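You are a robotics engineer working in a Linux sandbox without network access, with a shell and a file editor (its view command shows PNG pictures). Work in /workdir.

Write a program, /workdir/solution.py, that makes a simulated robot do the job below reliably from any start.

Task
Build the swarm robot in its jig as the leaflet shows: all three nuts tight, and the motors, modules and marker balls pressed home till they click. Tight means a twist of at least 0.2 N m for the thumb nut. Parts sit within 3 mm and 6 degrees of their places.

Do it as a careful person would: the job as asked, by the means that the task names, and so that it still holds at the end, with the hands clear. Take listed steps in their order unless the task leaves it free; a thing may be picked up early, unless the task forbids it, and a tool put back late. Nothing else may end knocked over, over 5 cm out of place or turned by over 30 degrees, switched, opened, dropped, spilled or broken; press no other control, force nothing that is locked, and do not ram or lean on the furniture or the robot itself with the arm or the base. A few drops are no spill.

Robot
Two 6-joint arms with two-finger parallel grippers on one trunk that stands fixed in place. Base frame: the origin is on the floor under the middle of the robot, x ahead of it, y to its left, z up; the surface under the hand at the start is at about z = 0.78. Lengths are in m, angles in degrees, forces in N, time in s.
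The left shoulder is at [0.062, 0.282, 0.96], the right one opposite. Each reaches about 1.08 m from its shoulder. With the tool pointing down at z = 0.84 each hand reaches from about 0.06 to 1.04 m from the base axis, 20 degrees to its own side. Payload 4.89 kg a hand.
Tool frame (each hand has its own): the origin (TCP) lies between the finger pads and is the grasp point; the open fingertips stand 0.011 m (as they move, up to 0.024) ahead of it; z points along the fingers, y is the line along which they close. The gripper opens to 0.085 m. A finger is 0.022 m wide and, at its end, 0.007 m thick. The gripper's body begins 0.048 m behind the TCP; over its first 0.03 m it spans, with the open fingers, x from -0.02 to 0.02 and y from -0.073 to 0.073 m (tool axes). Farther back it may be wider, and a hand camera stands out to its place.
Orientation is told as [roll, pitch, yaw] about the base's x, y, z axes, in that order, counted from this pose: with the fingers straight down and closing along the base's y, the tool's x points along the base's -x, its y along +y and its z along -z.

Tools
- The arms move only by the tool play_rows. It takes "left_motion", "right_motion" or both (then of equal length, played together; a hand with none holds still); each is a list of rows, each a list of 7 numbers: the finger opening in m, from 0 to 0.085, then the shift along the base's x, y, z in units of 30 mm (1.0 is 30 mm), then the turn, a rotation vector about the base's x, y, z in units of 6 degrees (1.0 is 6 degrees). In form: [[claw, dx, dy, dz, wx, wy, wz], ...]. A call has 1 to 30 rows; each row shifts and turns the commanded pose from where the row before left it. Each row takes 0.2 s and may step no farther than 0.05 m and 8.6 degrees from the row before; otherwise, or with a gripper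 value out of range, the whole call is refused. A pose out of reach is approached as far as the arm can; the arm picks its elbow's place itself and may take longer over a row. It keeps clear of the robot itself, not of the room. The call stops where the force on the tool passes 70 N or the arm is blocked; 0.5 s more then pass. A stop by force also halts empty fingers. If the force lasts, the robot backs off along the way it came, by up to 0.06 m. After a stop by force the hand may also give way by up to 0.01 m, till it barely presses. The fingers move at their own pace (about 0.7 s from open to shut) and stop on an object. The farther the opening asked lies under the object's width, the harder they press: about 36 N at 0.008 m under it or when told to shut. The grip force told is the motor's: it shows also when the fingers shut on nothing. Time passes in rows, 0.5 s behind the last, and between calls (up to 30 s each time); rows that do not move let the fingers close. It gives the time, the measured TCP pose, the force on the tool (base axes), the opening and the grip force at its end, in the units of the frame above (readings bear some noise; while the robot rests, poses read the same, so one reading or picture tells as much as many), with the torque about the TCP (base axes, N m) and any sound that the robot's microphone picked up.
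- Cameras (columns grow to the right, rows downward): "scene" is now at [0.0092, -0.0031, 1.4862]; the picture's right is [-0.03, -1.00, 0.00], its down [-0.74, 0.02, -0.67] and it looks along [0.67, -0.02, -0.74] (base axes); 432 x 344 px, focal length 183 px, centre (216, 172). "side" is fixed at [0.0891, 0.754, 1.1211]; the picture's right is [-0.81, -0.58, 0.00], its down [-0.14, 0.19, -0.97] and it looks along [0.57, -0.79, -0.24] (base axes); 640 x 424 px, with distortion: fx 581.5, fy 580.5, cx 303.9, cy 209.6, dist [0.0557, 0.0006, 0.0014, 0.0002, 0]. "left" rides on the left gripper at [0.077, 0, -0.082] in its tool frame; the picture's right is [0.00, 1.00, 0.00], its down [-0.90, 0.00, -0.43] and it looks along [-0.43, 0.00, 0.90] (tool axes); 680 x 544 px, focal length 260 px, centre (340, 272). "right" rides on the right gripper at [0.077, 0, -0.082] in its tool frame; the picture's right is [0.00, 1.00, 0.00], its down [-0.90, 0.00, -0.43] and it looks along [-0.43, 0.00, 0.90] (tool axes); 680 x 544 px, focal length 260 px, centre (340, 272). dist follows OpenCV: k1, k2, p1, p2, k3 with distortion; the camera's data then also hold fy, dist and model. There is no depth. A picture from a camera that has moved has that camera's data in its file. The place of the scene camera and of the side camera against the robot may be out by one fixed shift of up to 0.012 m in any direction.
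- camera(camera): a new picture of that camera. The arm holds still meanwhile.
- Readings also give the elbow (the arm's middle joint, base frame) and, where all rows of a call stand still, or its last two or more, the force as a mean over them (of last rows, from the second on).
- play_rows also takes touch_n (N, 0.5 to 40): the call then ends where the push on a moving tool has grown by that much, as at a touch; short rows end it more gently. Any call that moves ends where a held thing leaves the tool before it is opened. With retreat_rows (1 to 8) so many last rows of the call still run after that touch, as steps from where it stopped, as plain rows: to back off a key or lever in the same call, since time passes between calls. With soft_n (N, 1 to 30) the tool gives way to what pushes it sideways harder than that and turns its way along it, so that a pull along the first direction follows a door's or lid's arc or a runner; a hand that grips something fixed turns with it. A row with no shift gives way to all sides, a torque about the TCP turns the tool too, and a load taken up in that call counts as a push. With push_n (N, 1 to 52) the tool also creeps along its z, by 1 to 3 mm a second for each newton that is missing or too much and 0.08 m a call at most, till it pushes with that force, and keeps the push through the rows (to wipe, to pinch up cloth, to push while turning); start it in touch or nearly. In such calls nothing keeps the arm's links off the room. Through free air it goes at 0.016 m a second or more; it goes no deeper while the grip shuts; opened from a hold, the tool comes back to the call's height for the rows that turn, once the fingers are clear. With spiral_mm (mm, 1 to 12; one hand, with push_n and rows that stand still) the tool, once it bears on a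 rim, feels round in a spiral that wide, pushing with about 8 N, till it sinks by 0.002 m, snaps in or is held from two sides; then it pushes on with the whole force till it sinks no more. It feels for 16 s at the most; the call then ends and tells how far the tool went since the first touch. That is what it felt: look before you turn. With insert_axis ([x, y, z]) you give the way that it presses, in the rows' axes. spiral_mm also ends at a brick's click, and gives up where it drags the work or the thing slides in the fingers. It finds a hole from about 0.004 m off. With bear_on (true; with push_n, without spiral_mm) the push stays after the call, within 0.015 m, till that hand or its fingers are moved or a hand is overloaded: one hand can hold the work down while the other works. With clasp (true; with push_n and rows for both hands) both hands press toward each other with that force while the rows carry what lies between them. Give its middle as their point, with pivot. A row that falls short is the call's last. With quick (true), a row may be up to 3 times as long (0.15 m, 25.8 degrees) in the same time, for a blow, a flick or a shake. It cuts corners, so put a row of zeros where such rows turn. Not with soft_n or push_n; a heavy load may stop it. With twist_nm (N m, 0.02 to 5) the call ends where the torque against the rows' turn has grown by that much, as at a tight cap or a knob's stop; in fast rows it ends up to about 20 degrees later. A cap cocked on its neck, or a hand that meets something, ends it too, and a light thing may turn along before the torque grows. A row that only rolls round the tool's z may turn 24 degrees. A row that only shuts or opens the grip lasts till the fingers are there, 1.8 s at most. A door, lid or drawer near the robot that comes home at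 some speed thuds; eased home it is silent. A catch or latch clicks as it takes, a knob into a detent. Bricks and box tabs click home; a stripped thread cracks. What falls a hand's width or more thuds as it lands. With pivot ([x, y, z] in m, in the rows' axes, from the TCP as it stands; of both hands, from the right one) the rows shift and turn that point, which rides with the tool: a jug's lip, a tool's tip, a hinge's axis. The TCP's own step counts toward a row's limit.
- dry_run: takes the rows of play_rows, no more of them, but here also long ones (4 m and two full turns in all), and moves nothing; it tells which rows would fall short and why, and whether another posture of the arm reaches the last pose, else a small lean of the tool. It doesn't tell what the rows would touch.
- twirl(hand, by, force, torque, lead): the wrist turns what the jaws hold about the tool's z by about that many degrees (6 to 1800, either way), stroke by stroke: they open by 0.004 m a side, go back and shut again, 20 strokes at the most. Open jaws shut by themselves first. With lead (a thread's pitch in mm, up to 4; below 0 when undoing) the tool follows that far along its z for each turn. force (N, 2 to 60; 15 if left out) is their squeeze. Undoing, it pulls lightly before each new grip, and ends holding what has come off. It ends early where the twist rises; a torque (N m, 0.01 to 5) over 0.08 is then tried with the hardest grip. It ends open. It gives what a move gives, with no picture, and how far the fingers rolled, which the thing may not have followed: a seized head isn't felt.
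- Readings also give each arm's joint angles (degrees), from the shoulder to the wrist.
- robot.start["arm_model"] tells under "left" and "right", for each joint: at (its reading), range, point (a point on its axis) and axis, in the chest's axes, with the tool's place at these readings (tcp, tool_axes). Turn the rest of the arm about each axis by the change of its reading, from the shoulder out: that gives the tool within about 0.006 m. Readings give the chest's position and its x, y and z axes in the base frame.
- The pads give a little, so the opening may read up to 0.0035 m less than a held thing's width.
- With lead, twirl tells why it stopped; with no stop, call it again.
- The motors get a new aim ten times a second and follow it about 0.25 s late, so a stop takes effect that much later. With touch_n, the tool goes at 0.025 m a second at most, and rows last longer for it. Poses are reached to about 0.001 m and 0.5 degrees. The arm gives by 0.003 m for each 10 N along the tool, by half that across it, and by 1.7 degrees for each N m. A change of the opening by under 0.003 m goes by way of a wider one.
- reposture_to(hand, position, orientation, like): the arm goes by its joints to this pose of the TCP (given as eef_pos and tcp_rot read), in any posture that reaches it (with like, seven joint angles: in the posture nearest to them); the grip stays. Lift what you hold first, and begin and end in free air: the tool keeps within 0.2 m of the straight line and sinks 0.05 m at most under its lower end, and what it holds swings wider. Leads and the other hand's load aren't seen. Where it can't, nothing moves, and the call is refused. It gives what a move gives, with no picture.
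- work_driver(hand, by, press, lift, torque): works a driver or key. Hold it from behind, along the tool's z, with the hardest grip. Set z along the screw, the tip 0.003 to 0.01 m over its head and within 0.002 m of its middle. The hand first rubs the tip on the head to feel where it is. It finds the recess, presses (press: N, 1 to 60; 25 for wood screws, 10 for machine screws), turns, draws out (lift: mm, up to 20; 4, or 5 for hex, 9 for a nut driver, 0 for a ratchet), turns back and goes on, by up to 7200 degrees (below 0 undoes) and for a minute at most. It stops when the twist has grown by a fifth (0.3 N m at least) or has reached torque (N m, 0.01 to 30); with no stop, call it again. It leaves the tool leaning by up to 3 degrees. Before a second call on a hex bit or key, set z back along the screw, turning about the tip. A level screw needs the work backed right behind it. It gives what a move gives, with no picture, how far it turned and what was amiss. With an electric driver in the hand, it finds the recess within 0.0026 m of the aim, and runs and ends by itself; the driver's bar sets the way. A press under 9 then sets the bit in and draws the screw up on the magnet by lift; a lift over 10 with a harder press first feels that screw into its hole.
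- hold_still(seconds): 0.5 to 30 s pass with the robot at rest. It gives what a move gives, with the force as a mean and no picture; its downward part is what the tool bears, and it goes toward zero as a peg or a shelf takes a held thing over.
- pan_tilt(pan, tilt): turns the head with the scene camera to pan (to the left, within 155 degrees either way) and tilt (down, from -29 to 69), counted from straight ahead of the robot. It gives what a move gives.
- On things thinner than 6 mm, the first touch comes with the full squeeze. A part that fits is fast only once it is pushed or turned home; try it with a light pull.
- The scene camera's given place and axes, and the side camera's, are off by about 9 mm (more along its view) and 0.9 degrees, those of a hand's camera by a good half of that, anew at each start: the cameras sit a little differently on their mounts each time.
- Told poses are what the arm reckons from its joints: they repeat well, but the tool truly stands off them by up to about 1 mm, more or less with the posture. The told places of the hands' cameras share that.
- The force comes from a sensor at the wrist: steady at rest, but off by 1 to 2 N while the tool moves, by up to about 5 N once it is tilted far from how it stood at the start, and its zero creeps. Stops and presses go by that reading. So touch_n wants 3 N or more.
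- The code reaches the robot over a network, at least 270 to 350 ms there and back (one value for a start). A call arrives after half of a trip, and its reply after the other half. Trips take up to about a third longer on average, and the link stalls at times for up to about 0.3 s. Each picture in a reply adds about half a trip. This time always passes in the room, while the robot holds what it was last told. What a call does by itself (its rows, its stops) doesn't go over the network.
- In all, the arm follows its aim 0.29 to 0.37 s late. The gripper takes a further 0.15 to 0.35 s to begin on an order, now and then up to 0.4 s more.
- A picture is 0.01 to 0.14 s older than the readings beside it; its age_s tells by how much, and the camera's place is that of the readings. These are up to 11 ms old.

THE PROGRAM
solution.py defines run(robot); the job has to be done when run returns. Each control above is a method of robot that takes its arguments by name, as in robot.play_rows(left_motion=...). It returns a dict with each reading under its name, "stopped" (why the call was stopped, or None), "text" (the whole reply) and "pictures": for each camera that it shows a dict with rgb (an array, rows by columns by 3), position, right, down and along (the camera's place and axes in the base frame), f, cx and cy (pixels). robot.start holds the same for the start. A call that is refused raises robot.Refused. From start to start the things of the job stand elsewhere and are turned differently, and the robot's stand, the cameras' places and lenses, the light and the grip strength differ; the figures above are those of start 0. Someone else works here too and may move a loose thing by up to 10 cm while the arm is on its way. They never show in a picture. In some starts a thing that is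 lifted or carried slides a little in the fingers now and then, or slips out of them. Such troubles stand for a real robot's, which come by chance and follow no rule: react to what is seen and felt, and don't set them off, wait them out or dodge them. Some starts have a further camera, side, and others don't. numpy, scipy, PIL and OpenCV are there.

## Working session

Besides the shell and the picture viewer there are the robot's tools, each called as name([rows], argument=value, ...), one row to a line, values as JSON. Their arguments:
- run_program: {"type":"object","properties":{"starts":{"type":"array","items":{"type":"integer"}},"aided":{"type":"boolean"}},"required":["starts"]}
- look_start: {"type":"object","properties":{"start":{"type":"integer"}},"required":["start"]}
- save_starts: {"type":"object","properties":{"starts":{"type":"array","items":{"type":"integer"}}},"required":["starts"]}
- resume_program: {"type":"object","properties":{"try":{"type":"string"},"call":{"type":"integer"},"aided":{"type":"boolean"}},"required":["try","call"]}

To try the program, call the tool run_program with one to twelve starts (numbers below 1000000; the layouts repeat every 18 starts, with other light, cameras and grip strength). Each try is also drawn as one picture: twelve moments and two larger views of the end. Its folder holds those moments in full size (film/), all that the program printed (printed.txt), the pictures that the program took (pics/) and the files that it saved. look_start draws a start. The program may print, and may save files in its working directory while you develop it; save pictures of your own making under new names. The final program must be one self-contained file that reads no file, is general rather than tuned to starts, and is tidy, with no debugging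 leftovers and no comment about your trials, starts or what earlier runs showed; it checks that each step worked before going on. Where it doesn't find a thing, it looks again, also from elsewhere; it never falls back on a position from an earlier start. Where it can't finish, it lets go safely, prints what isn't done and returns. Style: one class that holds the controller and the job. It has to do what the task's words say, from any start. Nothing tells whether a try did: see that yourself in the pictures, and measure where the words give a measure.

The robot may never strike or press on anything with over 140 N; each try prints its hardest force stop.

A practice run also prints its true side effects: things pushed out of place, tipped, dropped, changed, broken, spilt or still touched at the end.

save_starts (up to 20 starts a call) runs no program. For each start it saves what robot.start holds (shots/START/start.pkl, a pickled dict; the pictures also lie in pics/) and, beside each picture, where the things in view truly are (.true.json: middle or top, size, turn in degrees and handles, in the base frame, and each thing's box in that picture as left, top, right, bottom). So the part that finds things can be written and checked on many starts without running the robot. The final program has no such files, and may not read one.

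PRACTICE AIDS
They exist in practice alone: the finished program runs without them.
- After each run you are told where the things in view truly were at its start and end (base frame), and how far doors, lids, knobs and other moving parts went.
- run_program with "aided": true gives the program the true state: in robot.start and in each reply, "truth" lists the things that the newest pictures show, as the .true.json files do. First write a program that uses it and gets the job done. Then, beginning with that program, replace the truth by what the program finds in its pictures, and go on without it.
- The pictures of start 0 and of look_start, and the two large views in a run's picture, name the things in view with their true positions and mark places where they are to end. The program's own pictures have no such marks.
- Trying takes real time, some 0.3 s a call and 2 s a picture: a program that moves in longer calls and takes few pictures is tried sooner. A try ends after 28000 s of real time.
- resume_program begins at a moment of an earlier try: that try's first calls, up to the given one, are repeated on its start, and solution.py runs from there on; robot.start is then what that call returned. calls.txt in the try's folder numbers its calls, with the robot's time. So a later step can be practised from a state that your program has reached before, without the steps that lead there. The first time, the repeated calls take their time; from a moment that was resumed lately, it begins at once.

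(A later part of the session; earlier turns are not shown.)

```bash
cd /workdir && sed -n 520,1000p solution.py
```

```text
    pixels = project(view, line.points[:, None] + steps[:, None] * line.normals[:, None])
    profile = sample(view.rgb, pixels, cv2.INTER_CUBIC).astype(np.float32)
    slope = profile[:, 4:] - profile[:, :-4] + profile[:, 3:-1] - profile[:, 1:-3]
    traits = np.c_[line.points / 3.5, line.normals * 1.3, line.owners * 9]
    neighbours = np.exp(-0.5 * cdist(traits, traits, "sqeuclidean").clip(0, 40), dtype=np.float32)
    neighbours /= neighbours.sum(1, keepdims=True)
    shared, whole = (np.tensordot(neighbours, slope, 1) ** 2).sum(2), neighbours @ (slope ** 2).sum(2)
    peak = (shared >= np.roll(shared, 1, 1)) & (shared >= np.roll(shared, -1, 1))
    faint = (7 + 0.07 * profile[:, 2:-2].mean(2)) ** 2 + 0.05 * whole.max(1, keepdims=True)
    distinct = peak * shared / (whole + faint)
    best = (distinct * shared ** 0.125 * np.exp(-0.5 * (steps[2:-2] / leeway) ** 2)).argmax(1)
    return steps[2:-2][best], distinct[np.arange(len(best)), best]


def fitted(solids, pose, views, leeways=(3, 2.2, 1.6, 1.2, 0.8, 0.6), freedom=(8, 8, 8, 25, 25, 25), spacing=2.0):
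    """The pose, moved until the solids' outlines lie on the pictures' edges.

    `freedom` tells how far off the given pose may be, along and about the base's axes.
    """
    first = pose
    for leeway in leeways:
        stiffness = np.diag(1 / np.square(freedom))
        pull = -stiffness @ np.r_[step_between(first, pose)]
        for view, line in outlines(solids, pose, views, spacing):
            offset, distinct = edges_near(view, line, leeway)
            effect = np.c_[line.normals, np.radians(np.cross(line.points - pose[:3, 3], line.normals))]
            weight = distinct / (1 + (offset / leeway * 2) ** 2) / (2 * leeway) ** 2
            stiffness += effect.T @ (effect * weight[:, None])
            pull += effect.T @ (offset * weight)
        step = np.linalg.solve(stiffness, pull)
        pose = moved_to(turn(*step[3:]) @ pose, pose[:3, 3] + step[:3])
    return pose


def likeness(solids, pose, views, spacing=1.5):
    """How well the pictures bear out that the solids stand at this pose, from 0 to 1.

    Their outlines must lie on edges, and the first solid must show its hue or, if it has none, a plain surface.
    """
    edges, faces, main = [np.zeros(10)], [np.zeros(1)], solids[0].colour
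    for view, line in outlines(solids, pose, views, spacing):
        leeway = 0.3 + distance(pose, view.pose) / view.f * 0.5
        offset, distinct = edges_near(view, line, 2 * leeway)
        edges.append(distinct ** 1.5 * np.exp(-0.5 * (offset / leeway) ** 2))
        depths = np.array([2.0] if main in HUES else [3.0, 5.5])[:, None, None]
        inside = sample(view.rgb, project(view, line.points - depths * line.normals)) * view.gain
        if main in HUES:
            share = share_of(main, inside)[0]
        else:
            shade = np.log(inside.mean(2) + 25)
            share = np.exp(-np.abs(shade - np.roll(shade, 1, 1)).max(0) / 0.06)
        faces.append(share[line.owners == 0])
    return np.concatenate(edges).mean() * min(1.0, 0.2 + 2 * np.concatenate(faces).mean())


def edge_field(rgb):
    """For each pixel how distinct an edge it is, and the same times the cosine and sine of twice its direction."""
    dx, dy = (cv2.Sobel(rgb, cv2.CV_32F, *order, scale=1 / 8) for order in ((1, 0), (0, 1)))
    xx, yy, xy = (dx * dx).sum(2), (dy * dy).sum(2), (dx * dy).sum(2)
    return np.dstack([xx + yy, xx - yy, 2 * xy]) / (xx + yy + (5 + 0.06 * rgb.mean(2, np.float32)) ** 2)[..., None]


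def promise(colour, views, grid):
    """How much the views suggest a thing of this colour at each point; grey things show by their curved edges."""
    total, seen = np.zeros(grid.shape[:2]), 0.5
    for view in views:
        if colour in HUES:
            sign = share_of(colour, view.rgb * view.gain)
        else:
            edges = cv2.GaussianBlur(edge_field(cv2.GaussianBlur(view.rgb, (0, 0), 0.8)), (0, 0), 5)
            sign = edges[..., 0] - norm(edges[..., 1:], axis=2)
        pixels = project(view, grid)
        weight = sample(view.clear, pixels, cv2.INTER_NEAREST) * (250 / norm(grid - view.pose[:3, 3], axis=2)) ** 2
        total, seen = total + sample(sign, pixels) * weight, seen + weight
    return total / seen


def views_of(views, point, count=4):
    """The nearest views that have a point and what is round it in clear sight."""
    around = point + 8 * np.r_[np.eye(3), -np.eye(3)]
    clear = [view for view in views if sample(view.clear, project(view, around), cv2.INTER_NEAREST).all()]
    return sorted(clear, key=lambda view: norm(view.pose[:3, 3] - point))[:count]


def close_up(view, point, radius):
    """The view from the same place, straight at a point, with one pixel for each millimetre there."""
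    sight = place(inv(view.pose), point)
    pose = view.pose @ turn(*swing(UP, sight))
    pixels = project(view, plane_grid(pose @ shift(z=norm(sight)), radius, radius, 1).swapaxes(0, 1))
    return changed(view, pose=pose, f=norm(sight), centre=np.full(2, radius), rgb=sample(view.rgb, pixels),
                   clear=sample(view.clear, pixels, cv2.INTER_NEAREST))


def rough_poses(kind, views, spot, floors, count=4):
    """The resting poses near a spot, on floors of these heights, whose outlines best meet edges and colour."""
    main, views = kind.solids[0], [close_up(view, spot, round(kind.radius) + 30) for view in views]
    for view in views:
        share = share_of(main.colour, view.rgb * view.gain) if main.colour in HUES else view.clear * np.float32(0)
        field = np.dstack([edge_field(view.rgb)[..., 1:], *np.gradient(share)[::-1]]) * view.clear[..., None]
        view.field = cv2.GaussianBlur(field, (0, 0), 1.0)
    offsets = np.concatenate([plane_grid(shift(z=floor), 14, 14, 2).reshape(-1, 3) for floor in floors])
    ranked = []
    for rest in kind.rests:
        low = shift(*(spot - place(rest, main.points.mean(0)))[:2], -place(rest, kind.cover)[:, 2].min()) @ rest
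        total, points = np.zeros(len(offsets)), 1
        for view, line in outlines(kind.solids, shift(*offsets.mean(0)) @ low, views, 3.0):
            x, y = (line.normals @ view.pose[:3, :2]).T
            tinted = -3.0 * (line.owners == 0)
            pixels = project(view, line.points) + ((offsets - offsets.mean(0)) @ view.pose[:3, :2])[:, None]
            expected = np.c_[x * x - y * y, 2 * x * y, x * tinted, y * tinted].astype(np.float32)
            total, points = total + np.tensordot(sample(view.field, pixels), expected, 2), points + len(x)
        ranked.append((total.max() / points ** 0.7, shift(*offsets[total.argmax()]) @ low))
    return [pose for _, pose in sorted(ranked, key=FIRST, reverse=True)[:count]]


def board_poses(view):
    """Poses that put the board's corners, either way round, on those of a green patch in the picture."""
    green = (cv2.blur(share_of("board", view.rgb * view.gain), (3, 3)) > 0.5).astype(np.uint8)
    model = np.array([(1, 1, 0), (1, -1, 0), (-1, -1, 0), (-1, 1, 0)]) * BOARD[0].points.max(0)
    for patch in map(cv2.convexHull, cv2.findContours(green, cv2.RETR_EXTERNAL, cv2.CHAIN_APPROX_SIMPLE)[0]):
        corners = (cv2.approxPolyDP(patch, 0.04 * cv2.arcLength(patch, True), True)[:, 0] - view.centre) / view.f
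        for first in range(4 * (len(corners) == 4 and cv2.contourArea(patch) > 3000)):
            _, spin, position = cv2.solvePnP(np.roll(model, first, 0), corners, np.eye(3), None)
            yield view.pose @ shift(*position[:, 0]) @ turn(*np.degrees(spin[:, 0]))


def colour_match(solids, pose, views):
    """How well the views show each coloured solid's hue where its top would be at this pose, from 0 to 1."""
    shares = []
    for block in (block for block in solids if block.colour in HUES):
        top = block.points[block.points[:, 2] == block.points[:, 2].max()]
        points = place(pose, 0.8 * top + 0.2 * top.mean(0))
        shares.append(share_of(block.colour, np.array([sample(view.rgb, project(view, points)) * view.gain
                                                       for view in views])).mean())
    return np.mean(shares)


def leaflet_pose(views, jig):
    """Where the leaflet's foot is, from how its white border stands out against the table."""
    sides = [(0, side * LEAFLET_WIDTH / 2, z, 0, -side * 7, 0) for side in (-1, 1) for z in (25, 50, 75, 100)]
    border = np.array(sides + [(0, y, 0, 0, 0, 7) for y in range(-180, 181, 45)])
    pairs = place(LEAFLET_LEAN, [border[:, :3] + border[:, 3:], border[:, :3] - border[:, 3:]])
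    feet = plane_grid(jig @ shift(210), 72, 160, 4).reshape(-1, 3)
    shades = [np.log(cv2.blur(view.rgb, (3, 3)).mean(2, np.float32) + 10) for view in views]
    ranked = []
    for attitude in [moved_to(jig, 0) @ turn(z=yaw) for yaw in range(-24, 25, 3)]:
        total = 0.0
        for view, shade in zip(views, shades):
            inner, outer = project(view, feet[:, None] + place(attitude, pairs)[:, None])
            contrast = np.clip(sample(shade, inner) - sample(shade, outer), -0.3, 0.3)
            total = total + (contrast * sample(view.clear, inner) * sample(view.clear, outer)).sum(1)
        ranked.append((total.max(), moved_to(attitude, feet[total.argmax()])))
    sheet = solid("paper", place(LEAFLET_LEAN, box((0.5, 0, 150), (1, LEAFLET_WIDTH, 300))))
    return fitted([sheet], max(ranked, key=FIRST)[1], views, (5, 3, 2), (8, 8, FIXED, FIXED, FIXED, 5), 6.0)


# ---------------------------------------------------------------- controller and job

BRISK, CARRYING, GENTLE = 40.0, 22.0, 8.0
MAP_CORNER, MAP_SIZE = np.array([150, -850]), (1100, 1700)
WORKSPACE = (260, 560)
SEATED = 2.3
ATTEMPTS = 20

# How far, and to what torque in N m, a nut is twirled time after time. A weak grip slips short of the first torques.
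TWIRLS = [(1800, 0.35)] * 3 + [(360, torque) for torque in (0.35, 0.33, 0.3, 0.27, 0.25, 0.24)]


class SwarmRobotBuilder:
    """Finds the kit, and puts its parts together in the leaflet's order.

    A setback raises RuntimeError; the part is then looked for again and its step begun anew.
    """

    def __init__(self, robot):
        self.robot, self.setbacks = robot, (RuntimeError, robot.Refused)
        chest = np.array(robot.start["chest position"])
        self.arm = {hand: arm_from(robot.start["arm_model"][hand], chest) for hand in HANDS}
        self.tool, self.width, self.heard = {}, {}, ""
        self.bias = {hand: np.zeros(3) for hand in HANDS}
        self.take_in(robot.start)
        self.aim = dict(self.tool)
        self.opening = dict.fromkeys(HANDS, WIDE_OPEN)
        self.load = dict.fromkeys(HANDS)
        self.camera = {}
        for hand in HANDS:
            view = view_from(robot.start["pictures"][hand])
            self.camera[hand] = Record(lens=moved_to(inv(self.tool[hand]) @ view.pose, LENS), mount=np.eye(4),
                                       gain=white_balance(view.rgb), burnt=burnt_share(view.rgb), offsets=[])
        self.eyes = [hand for hand in HANDS if self.camera[hand].burnt < self.camera[other(hand)].burnt + 0.15]
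        self.table = 780.0
        self.jig = self.leaflet = None
        self.parts = [Record(kind=step.kind, pose=None, home=None, fast=False, rolled=False) for step in STEPS]
        self.board = next(part for part in self.parts if part.kind.solids is BOARD)
        self.chassis = Record(kind=Record(name="chassis", solids=CHASSIS), pose=None, home=True)
        self.parts.insert(0, self.chassis)
        self.terrain, self.clutter = {}, 0.0
        self.map_terrain()

    # ------------------------------------------------------------ talking to the robot

    def take_in(self, reply):
        """Notes the readings of a reply, and tells why its call ended early ("" if it didn't)."""
        for hand in HANDS:
            pose = shift(*np.array(reply[f"{hand}_eef_pos"]) * 1000 + self.bias[hand])
            pose[:3, :3] = Rotation.from_euler("xyz", reply[f"{hand}_tcp_rot"], degrees=True).as_matrix()
            self.tool[hand] = pose @ FINGERS_DOWN
            self.width[hand] = reply[f"{hand}_grip_width"] * 1000
        self.heard += str(reply.get("heard") or "")
        return reply["stopped"] or ("out of reach" if "out of reach" in reply["text"] else "")

    def follow(self, hand, poses, step=BRISK, opening=None, **options):
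        """Moves the tool through the poses, by at most `step` a row. Tells why it stopped early, if it did."""
        if opening is not None:
            self.opening[hand] = float(np.clip(opening, 0, WIDE_OPEN))
        rows = []
        for pose in poses:
            move, spin = step_between(self.aim[hand], pose)
            count = int(np.ceil(max(norm(move) / step, norm(spin) / (ROW_TURN + 0.5), 1) - 1e-6))
            rows += [[self.opening[hand] / 1000, *map(float, move / count / 30), *map(float, spin / count / 6)]] * count
            self.aim[hand] = pose
        for first in range(0, len(rows), 30):
            stopped = self.take_in(self.robot.play_rows(**{f"{hand}_motion": rows[first:first + 30]}, **options))
            if stopped or "push_n" in options:
                self.aim[hand] = self.tool[hand]
            load = self.load[hand]
            if load:
                load.part.pose = self.tool[hand] @ load.in_hand
                if "left the tool" in stopped or self.width[hand] < self.opening[hand] + 2:
                    self.load[hand] = None
                    load.part.pose[2, 3] = self.ground(load.part.pose[:3, 3], -3) + 10
                    raise RuntimeError("it slipped out of the fingers")
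            if stopped:
                return stopped
        return ""

    def move(self, hand, poses, step=BRISK, opening=None, **options):
        """Follows poses through what should be free air. The arm may cut a corner, as long as it arrives."""
        stopped = self.follow(hand, poses, step, opening, **options)
        if stopped and (stopped != "out of reach" or distance(self.tool[hand], poses[-1]) > 3):
            raise RuntimeError(f"the {hand} arm was stopped ({stopped})")

    def stay(self, hand, rows, **options):
        return self.follow(hand, [self.aim[hand]] * rows, **options)

    def nudge(self, hand, goal):
        """Makes up the small difference between where the tool is and the goal."""
        self.move(hand, [self.aim[hand] @ inv(self.tool[hand]) @ goal] * 2, GENTLE)

    def lift(self, hand, height):
        """Raises the tool. After a push the arm's aim lies deeper than the tool, so this may take more than one go."""
        goal = shift(z=height) @ self.tool[hand]
        for _ in range(4):
            self.aim[hand] = self.tool[hand]
            self.move(hand, [goal, goal], GENTLE)
            if distance(self.tool[hand], goal) < 2:
                break

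    def lower(self, hand, depth, step):
        """Lowers the tool until it touches, by `depth` at most."""
        return self.follow(hand, [shift(z=-depth) @ self.aim[hand]], step, touch_n=4)

    def look(self, hand):
        """A view from a hand's camera, in the frame of the tool's readings and with the gripper masked out."""
        camera, view = self.camera[hand], view_from(self.robot.camera(camera=hand)["pictures"][hand])
        camera.offsets.append(place(self.tool[hand], LENS) - self.bias[hand] - view.pose[:3, 3])
        told = shift(*np.median(camera.offsets, axis=0) + self.bias[hand]) @ view.pose
        self.tool[hand] = told @ inv(camera.lens)
        if distance(self.tool[hand], self.aim[hand]) > 3:
            self.aim[hand] = self.tool[hand]
        view.pose, view.gain = told @ camera.mount, camera.gain
        mask_gripper(view, self.tool[hand], self.width[hand])
        return view

    # ------------------------------------------------------------ keeping clear

    def known_parts(self):
        return [part for part in self.parts if part.pose is not None]

    def loose_parts(self):
        return [part for part in self.known_parts() if not part.home]

    def map_terrain(self, without=None):
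        """Maps the height of all known things but one, and notes how high a loose part may stand anywhere."""
        things = [(MAT + FIXTURES, self.jig), (LEAFLET, self.leaflet)]
        things += [(part.kind.solids, part.pose) for part in self.parts if part is not without]
        blocks = [place(pose, block.points) for solids, pose in things if pose is not None for block in solids]
        heights = np.zeros(MAP_SIZE, np.int16)
        for points in sorted(blocks, key=lambda points: points[:, 2].max()):
            paint(heights, (points[:, :2] - MAP_CORNER)[:, ::-1], round(10 * (points[:, 2].max() - self.table)))
        self.terrain = {0: heights}
        self.clutter = MAT_TOP + max((max(np.ptp(part.kind.cover[:, 2]), part.kind.radius * (part.pose is None))
                                      for part in self.parts if not part.home), default=45)

    def ground(self, points, margin=0):
        """The height of the highest thing within the margin of each point sideways; below 0, of the lowest."""
        if margin not in self.terrain:
            shape = cv2.MORPH_ELLIPSE if abs(margin) < 10 else cv2.MORPH_RECT
            brush = cv2.getStructuringElement(shape, (2 * abs(margin) + 1,) * 2)
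            self.terrain[margin] = (cv2.dilate if margin > 0 else cv2.erode)(self.terrain[0], brush)
        cells = np.clip((points[..., :2] - MAP_CORNER).round().astype(int), 0, np.array(MAP_SIZE) - 1)
        return self.table + self.terrain[margin][cells[..., 0], cells[..., 1]] / 10

    def headroom(self, points, margin):
        """By how much the points clear everything that is within the margin of them sideways."""
        return (points[:, 2] - self.ground(points, margin)).min()

    def in_sight(self, point, eye):
        """Whether nothing that is known stands between a point and the eye."""
        return self.headroom(point + np.arange(35, 130, 4)[:, None] * unit(eye - point), -5) > 0

    def reaches(self, hand, pose, slack=12.0):
        """Whether the arm gets to the pose with its wrist clear of things, and not far beyond the table's ends."""
        stance = posture(self.arm[hand], pose)
        sideways = 0 if self.jig is None else place(inv(self.jig), [*stance.joints, pose[:3, 3]])[:, 1]
        return (in_reach(self.arm[hand], stance, slack) and np.abs(sideways).max() < WORKSPACE[1] + 130
                and self.headroom(stance.joints, 50) > 60)

    def raised_clear(self, hand, pose, openings):
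        """The pose, raised as far as the hand and its load need to pass over things."""
        points = [cover[::thinning] for opening in openings
                  for cover, thinning in zip(gripper_points(round(opening)), (5, 1))]
        if self.load[hand]:
            points.append(place(self.load[hand].in_hand, self.load[hand].part.kind.cover))
        points = place(pose, np.concatenate(points))
        over_known, over_stray = self.headroom(points, 14), points[:, 2].min() - self.table - self.clutter
        return shift(z=max(0, 14 - over_known, 4 - over_stray)) @ pose

    def travel(self, hand, goal, opening=None):
        """Takes the tool over whatever stands between, no higher than that needs, and gently down to the goal."""
        step = CARRYING if self.load[hand] else BRISK
        openings = {self.width[hand], self.width[hand] if opening is None else opening}
        path = [self.raised_clear(hand, pose, openings)
                for pose in path_between(self.arm[hand], self.aim[hand], goal, step / 4.6, ROW_TURN / 4)]
        heights = np.array([pose[2, 3] for pose in path])
        heights = np.minimum(np.maximum.accumulate(heights), np.maximum.accumulate(heights[::-1])[::-1])
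        level = np.linspace(self.aim[hand][2, 3], goal[2, 3], len(path))
        needed = np.where(heights > level + 0.01, heights, 0.0)
        route = [moved_to(path[i], (*path[i][:2, 3], max(heights[i], needed[max(i - 4, 0):i + 5].max())))
                 for i in (*range(0, len(path) - 1, 4), len(path) - 1)]
        if distance(route[0], self.aim[hand]) > 1:
            self.move(hand, route[:1], CARRYING)
        self.move(hand, route[1:] + route[-1:], step, opening)
        if distance(route[-1], goal) > 0.3:
            self.move(hand, [goal, goal], 5.0, touch_n=7)

    def park(self, hand):
        """Draws a hand back to its own side, out of the other one's way."""
        goal = shift(400, self.arm[hand].base[1], self.table + 270) @ FINGERS_DOWN
        if distance(self.tool[hand], goal) > 20:
            self.travel(hand, goal, WIDE_OPEN)

    def viewpoint(self, hand, target, height, slope, lean, roll):
        """The tool's pose for a view from so high over the target, which it shows at this slope (right, down).

        The hand leans away from its shoulder. Where it wouldn't reach, it leans more for a far target and less for a
        near one, and then draws toward the middle of its range.
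        """
        arm = self.arm[hand]
        upright = posture(arm, moved_to(FINGERS_DOWN, target))
        inward = unit((arm.base * (1, 0.5, 1) + (400, 0, 0) - target) * (1, 1, 0))
        for strain in range(60):
            leaning = np.clip(lean + 4 * strain * np.sign(0.6 * arm.span - upright.slack), -20, 45)
            attitude = turn(z=upright.bearing) @ turn(y=-leaning) @ turn(z=roll) @ FINGERS_DOWN
            camera = attitude @ self.camera[hand].lens
            ray = camera[:3, :3] @ (*slope, 1)
            position = target - ray * height / max(-ray[2], 0.5) - camera[:3, 3] + 10 * max(strain - 8, 0) * inward
            pose = self.raised_clear(hand, moved_to(attitude, position), [WIDE_OPEN])
            if self.reaches(hand, pose, 20):
                return pose
        return None

    def look_from(self, hand, viewpoint):
        if viewpoint is None:
            raise RuntimeError("no viewpoint is within reach")
        self.park(other(hand))
        self.travel(hand, viewpoint, WIDE_OPEN)
        return self.look(hand)

    def look_at(self, hand, target, height, slope, lean=10.0, roll=0.0):
        return self.look_from(hand, self.viewpoint(hand, target, height, slope, lean, roll))

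    # ------------------------------------------------------------ finding the kit

    def spot_board(self, pan, tilt_down):
        """Where the head camera, turned this way, sees a green patch as large as the board."""
        self.take_in(self.robot.pan_tilt(pan=pan, tilt=tilt_down))
        view = view_from(self.robot.camera(camera="scene")["pictures"]["scene"])
        view.gain = white_balance(view.rgb)
        area = plane_grid(shift(650, 0, self.table + BOARD_AT_REST[2, 3]), 350, 600, 5)
        green = cv2.GaussianBlur(sample(share_of("board", view.rgb * view.gain), project(view, area)), (0, 0), 9)
        if green.max() < 0.15:
            raise RuntimeError("the circuit board is not in sight")
        return area[np.unravel_index(green.argmax(), green.shape)]

    def assume_kit(self, board, jig=None):
        """Notes the board. Until they have been seen, the jig is taken to be beside it and the leaflet right behind."""
        self.jig = moved_to(turn(z=heading(board[:3, 0])), board[:3, 3]) @ inv(BOARD_AT_REST) if jig is None else jig
        self.table, self.leaflet = self.jig[2, 3], self.jig @ shift(140, -50)
        self.chassis.pose, self.board.pose = self.jig, board
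        self.map_terrain()

    def feel_board(self, hand):
        """The board's pose, with the height that a light touch on its heat sink shows."""
        top = place(self.board.pose, HEAT_SINK_TOP)
        for lean in range(0, 31, 5):
            tool = (shift(*top) @ turn(z=heading(top - self.arm[hand].base)) @ turn(y=-lean)
                    @ shift(FINGER_WIDTH / 2 * (lean > 0), 0, fingertip(0)) @ FINGERS_DOWN)
            if self.reaches(hand, shift(z=40) @ tool, 5):
                break
        self.park(other(hand))
        self.travel(hand, shift(z=9) @ tool, 0)
        self.lower(hand, 16, 1.0)
        self.stay(hand, 3, push_n=4)
        excess = self.tool[hand][2, 3] - tool[2, 3]
        self.lift(hand, 24)
        if abs(excess) > 5:
            raise RuntimeError("the board is not where it was seen")
        return shift(z=excess) @ self.board.pose

    def calibrate(self, hand, spot):
        """Works out how a hand's camera sits, from the gold rings of the board at the spot. Tells the board's pose."""
        overview = self.look_at(hand, spot, 240, (0, -0.15), 15)
        board, _ = find_rings(overview, shift(*spot), 85, range(0, 360, 3))
        self.assume_kit(board)
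        sightings = []
        for roll, lean, slope in ((-100, 25, (0.2, -0.3)), (-50, 0, (-0.3, -0.35)), (0, 30, (0, -0.25)),
                                  (50, 0, (0.3, -0.35)), (100, 25, (-0.2, -0.3))):
            view = self.look_at(hand, board[:3, 3], 170, slope, lean, roll)
            sightings.append((view, find_rings(view, board, 45, range(-6, 7, 2))[1]))
        mount, board, misfit = solve_mount(sightings, board)
        if sum(len(rings) for _, rings in sightings) < 10 or misfit > 0.3:
            raise RuntimeError("the board's gold rings are not seen clearly")
        self.assume_kit(board)
        mount, board, _ = solve_mount(sightings, self.feel_board(hand), height_known=True)
        self.camera[hand].mount = self.camera[hand].mount @ mount
        self.assume_kit(board)
        return board

    def find_kit(self):
        """Finds the board, and uses it to bring both arms and their cameras, or failing that one, into one frame."""
        for hand in HANDS:
            self.park(hand)
        for pan, tilt_down, eyes in ((0, 48, self.eyes), (30, 42, self.eyes), (-30, 42, self.eyes), (0, 60, self.eyes),
                                     (0, 48, self.eyes[:1]), (0, 48, self.eyes[-1:])):
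            try:
                spot = self.spot_board(pan, tilt_down)
                boards = {hand: self.calibrate(hand, spot) for hand in eyes}
                boards.update({hand: self.feel_board(hand) for hand in HANDS if hand not in eyes})
                if distance(*boards.values()) > 4:
                    raise RuntimeError("the board has been moved")
                break
            except self.setbacks as setback:
                print(f"Looking again: {setback}.")
        else:
            raise RuntimeError("the kit was not found")
        self.eyes = eyes
        for hand, board in boards.items():
            self.bias[hand] = self.board.pose[:3, 3] - board[:3, 3]
            self.aim[hand] = shift(*self.bias[hand]) @ self.aim[hand]
            self.tool[hand] = shift(*self.bias[hand]) @ self.tool[hand]

    def eye_for(self, point):
        """The hand with a usable camera whose shoulder is nearest to the point."""
        return min(self.eyes, key=lambda hand: norm(self.arm[hand].base - point))

    def survey(self, height=180, roll=0):
        """Views that cover the mat and the table round it, every spot from several places."""
        views = []
        for side in (-1, 1):
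            hand, xs = self.eye_for(place(self.jig, (0, side * 400, 0))), [-170, -70, 40, 150]
            for y in (60, 230, 400):
                targets = place(self.jig, [(x, side * y, 0) for x in xs])
                views += [self.look_at(hand, target, height, (0, -0.2), 10, roll) for target in targets]
                xs.reverse()
        return views

    def take_stock(self):
        """Finds the chassis, the mat, the leaflet and every loose part."""
        board = self.board.pose
        self.view_assembly()
```

```bash
cd /workdir && sed -n 1000,1330p solution.py
```

```text
        self.view_assembly()
        self.assume_kit(board, self.chassis.pose)
        views = self.survey()
        self.jig = fitted(MAT, self.jig, views, (3, 2, 1), (2, 2, FIXED, FIXED, FIXED, 1), 8.0)
        self.leaflet = leaflet_pose(views, self.jig)
        self.find_missing(views, plane_grid(self.jig, *WORKSPACE, 3))

    def find_missing(self, views, area):
        """Notes the missing parts that the views show within a grid of points; doubtful ones get a closer look.

        A part that went astray may have pushed others aside, so those count as missing too.
        """
        def note_found(kind, pose):
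            self.missing(kind)[0].pose = pose
            self.map_terrain()

        for part in self.loose_parts():
            if self.is_gone(part, views):
                part.pose = None
        doubtful = []
        self.map_terrain()
        for kind in filter(self.missing, KINDS.values()):
            for score, pose in self.search(kind, views, area, len(self.missing(kind))):
                if score > SURE and self.missing(kind):
                    note_found(kind, pose)
                else:
                    doubtful.append((score, kind, pose))
        for _, kind, pose in sorted(doubtful, key=FIRST, reverse=True):
            if self.missing(kind) and self.is_vacant(pose):
                score, pose = self.examine(kind, pose, self.close_views(pose[:3, 3], kind))
                if score > LIKELY:
                    note_found(kind, pose)

    def recover(self, kind, spot=None):
        """Looks for missing parts of a kind: all round the spot where one was, then over the whole table."""
        if spot is not None and self.missing(kind):
            views = [self.look_at(self.eye_for(spot), spot + (x, y, 0), 190, (0, -0.2), 10, roll)
                     for roll in (0, 150) for x, y in ((-80, -80), (80, -80), (80, 80), (-80, 80))]
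            self.find_missing(views, plane_grid(shift(*spot), 190, 190, 3))
        for height, roll in ((170, 140), (200, -50)):
            if self.missing(kind):
                self.find_missing(self.survey(height, roll), plane_grid(self.jig, *WORKSPACE, 3))

    def missing(self, kind):
        return [part for part in self.parts if part.kind is kind and part.pose is None]

    # ------------------------------------------------------------ finding a part

    def screened(self, solids, pose, without=None):
        """The solids, followed by those of the parts nearby that may hide them."""
        reach = max(norm(block.points, axis=1).max() for block in solids) + 45
        lowest = min(place(pose, block.points)[:, 2].min() for block in solids)
        blocks = [place(part.pose, block.points) for part in self.known_parts() if part is not without
                  for block in part.kind.solids]
        return solids + [solid(None, place(inv(pose), points)) for points in blocks
                         if points[:, 2].max() > lowest + 2 and norm((points.mean(0) - pose[:3, 3])[:2]) < reach]

    def refit(self, plate, guess, views, freedom):
        """How sure it is that the chassis or the board lies within so far of the guess, and its exact pose."""
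        solids = self.screened(plate.kind.solids, plate.pose, plate)
        pose = fitted(solids, guess, views, [leeway for leeway in (6, 4, 2.5, 1.5, 1, 0.6) if leeway < freedom],
                      (freedom, freedom, freedom - 2, FIXED, FIXED, freedom / 2), 3.0)
        return likeness(solids, pose, views, 3.0), pose

    def top_deck(self):
        return self.board if self.board.home else self.chassis

    def follow_assembly(self, views):
        """Brings the poses of all that has been put together up to date, and the mat's if that has been moved."""
        top = self.top_deck()
        score, pose = self.refit(top, top.pose, views, 7 if len(views) > 1 else 3)
        if score < SURE and len(views) > 1:
            plate = top.kind.solids[0]
            area = plane_grid(top.pose @ shift(*plate.points.mean(0)), 220, 220, 4)
            patch = cv2.blur(promise(plate.colour, views, area), (31, 39))
            spot = *area[np.unravel_index(patch.argmax(), patch.shape)][:2], top.pose[2, 3]
            guesses = [moved_to(turn(z=yaw) @ top.pose, spot + UP * z) for yaw in range(-20, 21, 10) for z in (0, 7)]
            score, pose = max((score, pose), *(self.refit(top, guess, views, 10) for guess in guesses), key=FIRST)
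        if score < (LIKELY if len(views) > 1 else DOUBTFUL):
            raise RuntimeError("the jig is not where it was")
        motion = pose @ inv(top.pose)
        mat_moved = distance(motion @ self.chassis.pose, self.jig) > 4
        for part in self.known_parts():
            on_mat = (np.abs(place(inv(self.jig), part.pose[:3, 3])) < MAT[0].points.max(0))[:2].all()
            if part.home or mat_moved and on_mat:
                part.pose = motion @ part.pose
        if mat_moved:
            self.jig = moved_to(self.chassis.pose, (*self.chassis.pose[:2, 3], self.table))
        if top is self.board:
            self.chassis.pose[2, 3] = pose[2, 3] - BOARD_FITTED

    def settled(self, kind, pose, views):
        """How sure it is that a part rests at about this pose, and its exact pose."""
        pose = fitted(kind.solids, pose, views)
        rest = min(kind.rests, key=lambda rest: angle(rest[2, :3], pose[2, :3]))
        level = np.ptp(self.ground(place(pose, kind.cover), 1)) < 1
        if angle(rest[2, :3], pose[2, :3]) < (500 if level else 50) / kind.radius:
            pose = pose @ turn(*swing(rest[2, :3], pose[2, :3]))
            pose = fitted(kind.solids, pose, views, (1, 0.6), (3, 3, 3, FIXED, FIXED, 10))
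        cover = place(pose, kind.cover)
        floating = (cover[:, 2] - self.ground(cover, 1)).min()
        sunk = (self.ground(cover, -3) - cover[:, 2]).max()
        return likeness(kind.solids, pose, views) - 0.03 * np.clip(max(floating, sunk) - 2, 0, 8), pose

    def identify_board(self, views):
        """How sure it is that the views show the board, flat or leaning on something, and its pose."""
        guesses = [pose for view in views for pose in board_poses(view)]
        found = [(0.0, self.jig)]
        for guess in sorted(guesses, key=lambda pose: colour_match(BOARD, pose, views))[-6:]:
            showing = views_of(views, guess[:3, 3])
            if len(showing) > 1:
                guess = fitted(BOARD, guess, showing, (8, 6, 4), (15, 15, 15, 10, 10, 10), 5.0)
                found.append(self.settled(self.board.kind, guess, showing))
        return max(found, key=FIRST)

    def identify(self, kind, views, spot, guesses=()):
        """How sure it is that a part of this kind rests near the spot, and its pose."""
        if kind is self.board.kind:
            return self.identify_board(views)
        views = views_of([view for view in views if self.in_sight(spot, view.pose[:3, 3])], spot)
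        if len(views) < 2:
            return 0.0, shift(*spot)
        around = self.ground(plane_grid(shift(*spot), kind.radius, kind.radius, 2), round(kind.radius ** 2 / 500))
        gap = np.abs(around + 12 - spot[2])
        low, high = np.percentile(around[gap < gap.min() + 24], (15, 80))
        floors = np.linspace(low, min(high, low + 22), min(round((high - low) / 4.5), 5) + 1)
        best, guesses = (0.0, shift(*spot)), [*guesses, *rough_poses(kind, views, spot, floors)]
        for _ in range(3):
            score, pose = max((self.settled(kind, guess, views) for guess in guesses), key=FIRST)
            improved, best = score > max(best[0] + 0.02, 0.8 * DOUBTFUL), max(best, (score, pose), key=FIRST)
            if not improved:
                break
            guesses = [pose @ turn(*axis * max(8, 45 - 1.4 * kind.radius)) for axis in np.r_[np.eye(3), -np.eye(3)]]
        return best

    def is_vacant(self, pose):
        return all(distance(pose, part.pose) > 11 for part in self.known_parts())

    def is_gone(self, part, views):
        """Whether the views have the place of a part in sight, and don't show it there."""
        showing = [view for view in views_of(views, part.pose[:3, 3]) if distance(view.pose, part.pose) < 350]
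        if len(showing) < 2:
            return False
        solids = self.screened(part.kind.solids, part.pose, part)
        pose = fitted(solids, part.pose, showing, (2, 1.2, 0.7), spacing=3.0)
        return likeness(solids, pose, showing) < 0.75 * DOUBTFUL

    def search(self, kind, views, area, wanted):
        """Scores and poses of the likeliest unknown parts of a kind within a grid of points.

        Open ground comes first; the later tries go to the places on and beside known things.
        """
        area[..., 2] = self.ground(area, -3) + 12
        crowded = self.ground(area, 8) > self.table + MAT_TOP + 1
        hope = promise(kind.solids[0].colour, views, area) * np.where(crowded, 0.15, 1.0)
        hope = cv2.GaussianBlur(hope, (0, 0), kind.radius / 4 / norm(area[0, 0, :2] - area[0, 1, :2]))
        hope *= (np.abs(place(inv(self.jig), area)[..., :2]) < WORKSPACE).all(2)
        found, size = [], max(kind.radius, 32)
        for among in (True, crowded):
            for _ in range(round(1200 / size)):
                if (hope * among).max() < 0.003 or sum(score > SURE for score, _ in found) >= wanted:
                    break
                spot = area[np.unravel_index((hope * among).argmax(), hope.shape)]
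                score, pose = self.identify(kind, views, spot)
                hope *= np.interp(norm((area - spot)[..., :2], axis=2), (size / 2, size), (0, 1))
                if score > DOUBTFUL and self.is_vacant(pose):
                    hope[norm((area - pose[:3, 3])[..., :2], axis=2) < kind.radius + 4] *= score < SURE
                    rivals = [entry for entry in found if distance(entry[1], pose) < 14] + [(score, pose)]
                    found = [entry for entry in found if distance(entry[1], pose) >= 14] + [max(rivals, key=FIRST)]
        return sorted(found, key=FIRST, reverse=True)[:wanted + 2]

    def close_views(self, point, kind, roll=0.0, hand=None):
        """Views from three sides of a part at this point, past whatever stands round it."""
        self.map_terrain()
        hand = hand if hand in self.eyes else self.eye_for(point)
        choices = [[self.viewpoint(hand, point, max(150, 1.8 * kind.radius), slope, 10, roll + further)
                    for slope in ((-0.6, -0.3), (0.6, -0.3), (0, 0.25))] for further in (0, 70, -70, 130, -130)]
        best = max(choices, key=lambda poses: sum(-9 if pose is None else self.in_sight(point, place(pose, LENS))
                                                  for pose in poses))
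        return [self.look_from(hand, pose) for pose in best]

    def examine(self, kind, pose, views):
        """How sure close views make it that a part rests at about this pose, and its exact pose."""
        best = self.settled(kind, pose, views)
        if best[0] < SURE + 0.05:
            best = max(best, self.identify(kind, views, pose[:3, 3], [pose]), key=FIRST)
        return best

    def locate(self, part, views):
        """Brings a loose part's pose up to date, and tells whether it is where it was; if not, it is looked for."""
        before, part.pose = part.pose, None
        self.map_terrain()
        score, pose = self.examine(part.kind, before, views)
        if score > LIKELY and self.is_vacant(pose):
            part.pose = pose
            return True
        spot = np.r_[before[:2, 3], self.table + PLATE_TOP]
        self.find_missing(views, plane_grid(shift(*spot), 150, 150, 3))
        self.recover(part.kind, spot)
        return False

    def check_neighbours(self, part, views):
        """Tells whether the other loose parts near this one are where they were; one that isn't is looked for."""
        unseen = [neighbour for neighbour in self.loose_parts() if neighbour is not part
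                  and distance(neighbour.pose, part.pose) < 160 and self.is_gone(neighbour, views)]
        return all(self.locate(neighbour, self.close_views(neighbour.pose[:3, 3], neighbour.kind))
                   for neighbour in unseen)

    # ------------------------------------------------------------ choosing a grip

    def awkwardness(self, hand, pose, width, spread):
        """The cost of having the fingers here, open by `spread` more than the width; infinite if they can't be."""
        fingers, body = gripper_points(width + spread)
        fingers = place(pose, np.r_[fingers, gripper_points(width)[0]])
        if self.headroom(fingers, 1) < 1.5:
            return np.inf
        body = place(pose, body)
        if self.headroom(body, 4) < 3 or not (self.reaches(hand, pose) and self.reaches(hand, shift(z=55) @ pose, 5)):
            return np.inf
        stance = posture(self.arm[hand], pose)
        return (25 * (self.headroom(fingers, 3) < 1.5) + 4 * (self.headroom(fingers, 8) < 1.5)
                + 80 * (self.headroom(body, 8) < 4) + 6 * (self.headroom(body, 14) < 12)
                + (stance.roll / 80) ** 2 + 200 / stance.slack)

    def grips(self, part, kind):
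        """The ways to hold a part by the holds of a kind so that it can be brought upright.

        A square grip takes it to its seat, a slanting one stands it up, and one from the side only
        lays it down where a slanting one can follow.
        """
        poses = [part.pose @ turn(x=flip) for flip in kind.flips]
        for pose in [pose for pose in poses if tilt(pose) < min(map(tilt, poses)) + 20]:
            if kind.spins is ALL_ROUND:
                pose = moved_to(turn(z=heading(pose[:3, 2])) @ turn(y=tilt(pose)), pose[:3, 3])
            for (yaw, width), slant in itertools.product(kind.widths.items(), range(-135, 136, 15)):
                pinch = turn(z=yaw) @ turn(y=slant) @ shift(z=kind.standoff + fingertip(width)) @ FINGERS_DOWN
                side = np.sign(slant) * (abs(slant) > 60)
                rest = turn(y=-90 * side) @ turn(z=-yaw) @ kind.rests[0]
                leans = np.array([180 - tilt(pose @ pinch), 180 - tilt(rest @ pinch)])
                askew = abs((pose @ pinch)[2, 1])
                if leans.max() > 62 or askew > 0.48:
                    continue
                cost = (40 * (slant != 0) + 100 * abs(side) + leans @ leans / 300 + max(width - 35, 0)
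                        + 30 * askew + 500 * (askew > 0.35) + 100 * (kind is not part.kind))
                sequel = (shift(*kind.holds[0]) @ turn(z=yaw) @ turn(y=60 * side) @ shift(z=fingertip(width) + 3)
                          @ FINGERS_DOWN @ turn(z=90 + 90 * side))
                holds = [hold for hold in kind.holds if abs(np.subtract(hold, kind.holds[0]) @ pinch[:3, 1]) < 0.5]
                for (rank, hold), (toll, aside, depth) in itertools.product(enumerate(holds), PAD_PLACES):
                    square = kind is part.kind and slant == rank == 0 and (aside == 0 or kind.fastening != "thread")
                    yield Record(pose=pose, tool=shift(*hold) @ pinch @ shift(aside, 0, depth), width=width, rest=rest,
                                 square=square, sequel=sequel if side else None, cost=cost + toll + 25 * (rank > 0))

    def freeing_grips(self, part):
        """Grips across any two opposite points of a part, that only take it as it lies out of a tight place."""
        points = place(part.pose, part.kind.cover)
        for yaw in ALL_ROUND:
            across = points @ turn(z=yaw)[:3, 1]
            ends = np.array([points[side > side.max() - 1].mean(0) for side in (-across, across)])
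            width, skew = round(np.ptp(across)), angle(ends[1] - ends[0], turn(z=yaw)[:3, 1])
            if skew > 28 or width > WIDE_OPEN - 10:
                continue
            for lean, (toll, aside, depth) in itertools.product(range(-45, 46, 15), PAD_PLACES):
                tool = (shift(*ends.mean(0)) @ turn(z=yaw) @ turn(y=lean) @ FINGERS_DOWN
                        @ shift(aside, 0, depth - fingertip(width)))
                yield Record(pose=part.pose, tool=inv(part.pose) @ tool, width=width, rest=moved_to(part.pose, 0),
                             square=False, sequel=None, cost=300 + toll + 2 * skew + lean ** 2 / 300)

    def seat(self, step):
        return (self.board if step.base == "board" else self.chassis).pose @ step.pose

    def best_spin(self, hand, grip, step):
        """The cost of taking a part so held to its seat, and the spin that it is best given there."""
        return min((self.awkwardness(hand, self.seat(step) @ turn(z=spin) @ grip.tool, grip.width, 9), spin)
                   for spin in step.kind.spins)

    def free_spots(self, part, step):
        """Level places on the mat from which a hand can take the part on to its seat, with their costs."""
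        spots = plane_grid(self.jig @ shift(z=MAT_TOP), 108, 372, 12).reshape(-1, 3)
        radius = round(norm(part.kind.cover[:, :2], axis=1).max())
        crowding = sum(self.ground(spots, radius + room) > self.ground(spots, -radius - room) for room in (4, 14, 30))
        costs = 10 * crowding + norm(spots - part.pose[:3, 3], axis=1) / 40 + norm(spots - self.jig[:3, 3], axis=1) / 40
        over = shift(z=85) @ FINGERS_DOWN
        able = [hand for hand in HANDS if self.reaches(hand, shift(*self.seat(step)[:3, 3]) @ over)]
        chosen = []
        for index in np.argsort(costs):
            spot = spots[index]
            if (crowding[index] < 3 and len(chosen) < 14 and all(norm(spot - there) > 45 for _, there in chosen)
                    and any(self.reaches(hand, shift(*spot) @ over, 25) for hand in able)):
                chosen.append((costs[index], spot))
        return chosen

    def best_spot(self, hand, part, grip, spots):
        """The cost of putting a part so held down at one of the spots, and its pose there."""
        best = np.inf, None
        for (cost, spot), rest in itertools.product(spots, spun(grip.rest, 30)):
            pose = shift(*spot - UP * place(rest, part.kind.cover)[:, 2].min()) @ rest
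            if cost < best[0]:
                cost += self.awkwardness(hand, pose @ grip.tool, grip.width, 16)
            if cost < best[0] and grip.sequel is not None:
                cost += self.awkwardness(hand, pose @ grip.sequel, grip.width, 16)
            best = min(best, (cost, pose), key=FIRST)
        return best

    def plan(self, part, step, tried):
        """Chooses hand and grip, and whether the part goes to its seat or is first put down elsewhere.

        Grips like those already tried are avoided, and each detour makes the next one dearer.
        """
        self.map_terrain(without=part)
        spots = functools.cache(lambda: self.free_spots(part, step))
        grips = list(self.freeing_grips(part))
        if not part.rolled:
            grips += self.grips(part, part.kind)
        if part.kind.flips is QUARTERS:
            grips += self.grips(part, by_its_wheel(part.kind, 90 * part.rolled))
        delay = 30 + 30 * sum(plan.detour for plan in tried)
        choices = [(grip.cost + delay * detour, grip, detour) for grip in grips
                   for detour in (False, True) if detour or grip.square]
        best = Record(cost=np.inf)
        for (cost, grip, detour), hand in itertools.product(sorted(choices, key=FIRST), HANDS):
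            if cost >= best.cost:
                break
            tool = grip.pose @ grip.tool
            taking, spread = min((self.awkwardness(hand, tool, grip.width, gap) + toll, gap)
                                 for toll, gap in ((0, min(16, WIDE_OPEN - grip.width)), (8, 8), (60, 4)))
            cost += taking + sum(15 for plan in tried if plan.hand == hand and distance(plan.tool, tool) < 30
                                 and norm(step_between(plan.tool, tool)[1]) < 25)
            if cost < best.cost:
                giving, goal = self.best_spot(hand, part, grip, spots()) if detour else self.best_spin(hand, grip, step)
                if cost + giving < best.cost:
                    best = Record(cost=cost + giving, hand=hand, grip=grip, tool=tool, spread=spread,
```

```bash
cd /workdir && sed -n 1330,1585p solution.py; ls runs | tail -15
```

```text
                    best = Record(cost=cost + giving, hand=hand, grip=grip, tool=tool, spread=spread,
                                  detour=detour, goal=goal)
        if best.cost == np.inf:
            raise RuntimeError("no hand can get at it")
        return best

    # ------------------------------------------------------------ handling a part

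    def pick_up(self, part, plan, tried):
        """Grips the part as planned, after a last look to see that it is still there.

        That look counts for nothing where the camera is dazzled, or where it has wrongly missed the part before.
        """
        hand, grip, solids = plan.hand, plan.grip, part.kind.solids
        opening = grip.width + plan.spread
        self.map_terrain()
        self.park(other(hand))
        self.travel(hand, shift(z=26) @ plan.tool, opening)
        view = self.look(hand)
        pose = fitted(solids, grip.pose, [view], (2, 1.2, 0.8, 0.6), (2, 2, 0.1, FIXED, FIXED, 2))
        score = likeness(solids, pose, [view])
        if score < 0.7 * DOUBTFUL or distance(pose, grip.pose) > 4 or hand not in self.eyes:
            pose = grip.pose
            if hand in self.eyes and all(distance(earlier.grip.pose, pose) > 2 for earlier in tried):
                raise RuntimeError("it is no longer where it was")
        goal = pose @ grip.tool
        self.nudge(hand, shift(z=22) @ goal)
        self.lower(hand, self.tool[hand][2, 3] - goal[2, 3], 3.5)
        if self.tool[hand][2, 3] > goal[2, 3] + 2:
            raise RuntimeError("a finger met something on the way down")
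        self.stay(hand, 3, opening=grip.width - 9)
        if not -4 < self.width[hand] - grip.width < 2.5:
            self.stay(hand, 3, opening=opening)
            raise RuntimeError("the fingers did not close on it")
        in_hand = inv(self.tool[hand]) @ pose
        in_hand[1, 3] = inv(grip.tool)[1, 3]
        self.load[hand] = Record(part=part, in_hand=in_hand, grip=grip)
        self.map_terrain(without=part)
        self.move(hand, [shift(z=12) @ self.aim[hand]], 4.0)

    def let_go(self, hand, spread=9):
        """Opens the fingers a little and lifts them straight off."""
        self.load[hand] = None
        self.stay(hand, 3, opening=self.width[hand] + spread + 1)
        self.lift(hand, 24)
        self.map_terrain()

    def set_down(self, hand, pose):
        load = self.load[hand]
        self.travel(hand, shift(z=9) @ pose @ inv(load.in_hand))
        self.lower(hand, 14, 1.0)
        self.let_go(hand, 15)

    def line_up(self, hand, step, spin):
        """Holds the part just over its seat, as that is seen from there."""
        def over_seat(gap):
            return shift(z=step.kind.entry + gap) @ self.seat(step) @ turn(z=spin) @ inv(self.load[hand].in_hand)

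        self.travel(hand, over_seat(11))
        view = self.look(hand)
        if hand in self.eyes and step.kind.solids is not BOARD:
            self.follow_assembly([view])
        self.nudge(hand, over_seat(5))

    def insert(self, hand, step, spin):
        """Lowers the held part into its seat, feels for the way in if it sticks, and fastens it."""
        part, kind = self.load[hand].part, step.kind
        clicks, thread = kind.fastening == "click", THREAD_LENGTH * (kind.fastening == "thread")
        entered = max(SEATED, 0.4 * (kind.entry - thread))

        def height():
            return part.pose[2, 3] - self.seat(step)[2, 3] - thread

        self.heard = ""
        try:
            self.line_up(hand, step, spin)
            self.lower(hand, height() + 3, 2.0)
            if "snap" not in self.heard:
                self.stay(hand, 5, push_n=26 if clicks else 5)
            if height() > entered and "snap" not in self.heard:
                self.stay(hand, 5, push_n=30 if clicks else 10, spiral_mm=4)
        finally:
            part.fast = clicks and "snap" in self.heard
        part.rolled = clicks and not part.fast and kind.flips is QUARTERS and height() < entered
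        if part.rolled or height() > entered and not part.fast:
            self.lift(hand, kind.entry + 12)
            raise RuntimeError("it does not click this side up" if part.rolled else "it does not go in")
        if thread:
            self.tighten(hand, part)
        self.let_go(hand)

    def tighten(self, hand, nut):
        """Twirls a nut down its stud until a fresh grip meets the torque asked for without turning it on."""
        self.load[hand] = None
        for degrees, torque in TWIRLS:
            reply = self.robot.twirl(hand=hand, by=degrees, force=20, torque=torque, lead=THREAD_PITCH)
            stopped = self.take_in(reply)
            self.aim[hand], self.opening[hand] = self.tool[hand], self.width[hand]
            nut.fast = "rose to the torque" in stopped and abs(float(reply["fingers rolled"])) < 45
            if nut.fast:
                break
            if stopped and "rose to the torque" not in stopped and "turns too hard" not in stopped:
                raise RuntimeError(f"twirling was stopped ({stopped})")

    def finish_in_place(self, part, step):
        """Fastens a part that sits in its seat but has not clicked or is not tight. Tells which hand did it."""
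        kind, nut = step.kind, step.kind.fastening == "thread"
        top = kind.holds[0][2] - 6 if nut else kind.solids[0].points[:, 2].max()
        grip = Record(tool=shift(z=top + fingertip(0)) @ FINGERS_DOWN, width=25 * nut)
        self.map_terrain(without=part)
        (cost, spin), hand = min((self.best_spin(hand, grip, step), hand) for hand in HANDS)
        if cost == np.inf:
            raise RuntimeError("no hand can get at it")
        tool = moved_to(self.seat(step), part.pose[:3, 3]) @ turn(z=spin) @ grip.tool
        self.map_terrain()
        self.park(other(hand))
        self.travel(hand, shift(z=15) @ tool, 38 * nut)
        self.nudge(hand, shift(z=12) @ tool)
        self.heard = ""
        self.lower(hand, 12 if nut else 15, 2.0)
        if nut:
            self.tighten(hand, part)
        else:
            self.stay(hand, 6, push_n=38)
            part.fast = part.fast or "snap" in self.heard
            part.rolled = not part.fast and kind.flips is QUARTERS
        self.let_go(hand)
        return hand

    # ------------------------------------------------------------ the job

    def inspect(self, part, step, views):
        """How high the part stands in its seat, or None if the views don't show it there."""
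        kind, seat = part.kind, self.seat(step)
        found = []
        for height in (0, min(kind.entry, 6)):
            guess = shift(z=height) @ seat
            pose = fitted(self.screened(kind.solids, guess, part), guess, views, (2, 1.4, 1, 0.6), (3, 3, 4, 1, 1, 3))
            found.append((likeness(self.screened(kind.solids, pose, part), pose, views), pose))
        score, pose = max(found, key=FIRST)
        offset = pose[:3, 3] - seat[:3, 3]
        if score < DOUBTFUL or not part.fast and (norm(offset[:2]) > 2.8 or tilt(pose) > 4):
            return None
        part.pose = pose
        return offset[2]

    def check_seat(self, part, step, hand, roll):
        """Inspects a seat from close by, a second time from other sides if need be. Tells the views as well."""
        for further in (0, 90):
            views = self.close_views(self.seat(step)[:3, 3], step.kind, roll + further, hand)
            self.follow_assembly(views)
            height = self.inspect(part, step, views)
            if height is not None:
                break
        return height, views

    def view_assembly(self, roll=0):
        views = self.close_views(place(self.chassis.pose, (0, 0, 50)), self.board.kind, roll)
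        self.follow_assembly(views)
        return views

    def steps_in_doubt(self):
        """The steps that have been done and whose parts lie open to view, and yet are not seen in their seats."""
        views, steps = self.view_assembly(), []
        for part in self.parts:
            if part.home and part.pose[2, 3] > self.top_deck().pose[2, 3]:
                height = self.inspect(part, part.home, views)
                if height is None or height > SEATED:
                    steps.append(part.home)
                    part.home = None
        return steps

    def part_for(self, step):
        """The loose part of the right kind that lies nearest to the step's seat."""
        if not any(part.kind is step.kind for part in self.loose_parts()):
            self.recover(step.kind)
        choice = [part for part in self.loose_parts() if part.kind is step.kind]
        if not choice:
            raise RuntimeError(f"no {step.kind.name} was found")
        return min(choice, key=lambda part: distance(part.pose, self.seat(step)))

    def carry_out(self, step):
        """Does one step of the leaflet, and tries again until the cameras show the part home."""
        part, hand, tried, shaken = self.part_for(step), None, [], False
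        rolls, roll = itertools.cycle((30, -30, 60, -60, 0)), 0
        for _ in range(ATTEMPTS):
            part = self.part_for(step) if part.pose is None else part
            try:
                if shaken:
                    self.view_assembly(roll)
                    shaken = False
                if norm((part.pose - self.seat(step))[:2, 3]) > 25:
                    views = self.close_views(part.pose[:3, 3], step.kind, roll)
                else:
                    height, views = self.check_seat(part, step, hand, roll)
                    in_seat = height is not None and not part.rolled
                    if in_seat and step.kind.fastening and (height > SEATED or not part.fast):
                        hand = self.finish_in_place(part, step)
                        continue
                    if in_seat and height <= SEATED:
                        part.home = step
                        return
                if not (self.locate(part, views) and self.check_neighbours(part, views)):
                    roll = next(rolls)
                    continue
                plan = self.plan(part, step, tried)
                hand = plan.hand
                tried.append(plan)
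                self.pick_up(part, plan, tried[:-1])
                part.fast = part.rolled = False
                if plan.detour:
                    self.set_down(hand, plan.goal)
                else:
                    self.insert(hand, step, plan.goal)
            except self.setbacks as setback:
                print(f"Trying the {step.kind.name} again: {setback}.")
                shaken, roll = True, next(rolls)
                self.empty_hands(step)
        raise RuntimeError(f"the {step.kind.name} could not be fitted")

    def empty_hands(self, step):
        """Puts whatever a hand still holds down on the mat or, failing that, on what is under it."""
        for hand, load in self.load.items():
            if load:
                grip = changed(load.grip, tool=inv(load.in_hand))
                _, pose = self.best_spot(hand, load.part, grip, self.free_spots(load.part, step))
                with contextlib.suppress(*self.setbacks):
                    self.set_down(hand, load.grip.pose if pose is None else pose)
            if self.load[hand]:
                with contextlib.suppress(*self.setbacks):
                    self.lower(hand, self.tool[hand][2, 3] - self.table, 3.0)
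                    self.let_go(hand)

    def build(self):
        """Does the leaflet's steps in order, checks each deck, takes the hands clear, and prints what isn't done."""
        try:
            self.find_kit()
            self.take_stock()
            for deck in (LOWER_DECK, UPPER_DECK):
                for step in deck:
                    self.carry_out(step)
                for step in self.steps_in_doubt():
                    self.carry_out(step)
        except self.setbacks as trouble:
            undone = [step.kind.name for step in STEPS if all(part.home is not step for part in self.parts)]
            print(f"Stopping: {trouble}. Not done: {', '.join(undone) or 'the final check'}.")
        else:
            print("The swarm robot is built.")
        self.map_terrain()
        for hand in HANDS:
            with contextlib.suppress(*self.setbacks):
                self.park(hand)


def run(robot):
    SwarmRobotBuilder(robot).build()
030_start1002
031_start1002
032_start1004
033_start1000
033_start1012
033_start1013
033_start1014
033_start1015
033_start1016
033_start1017
033_start1018
033_start1019
033_start1020
033_start1021
033_start1022
```

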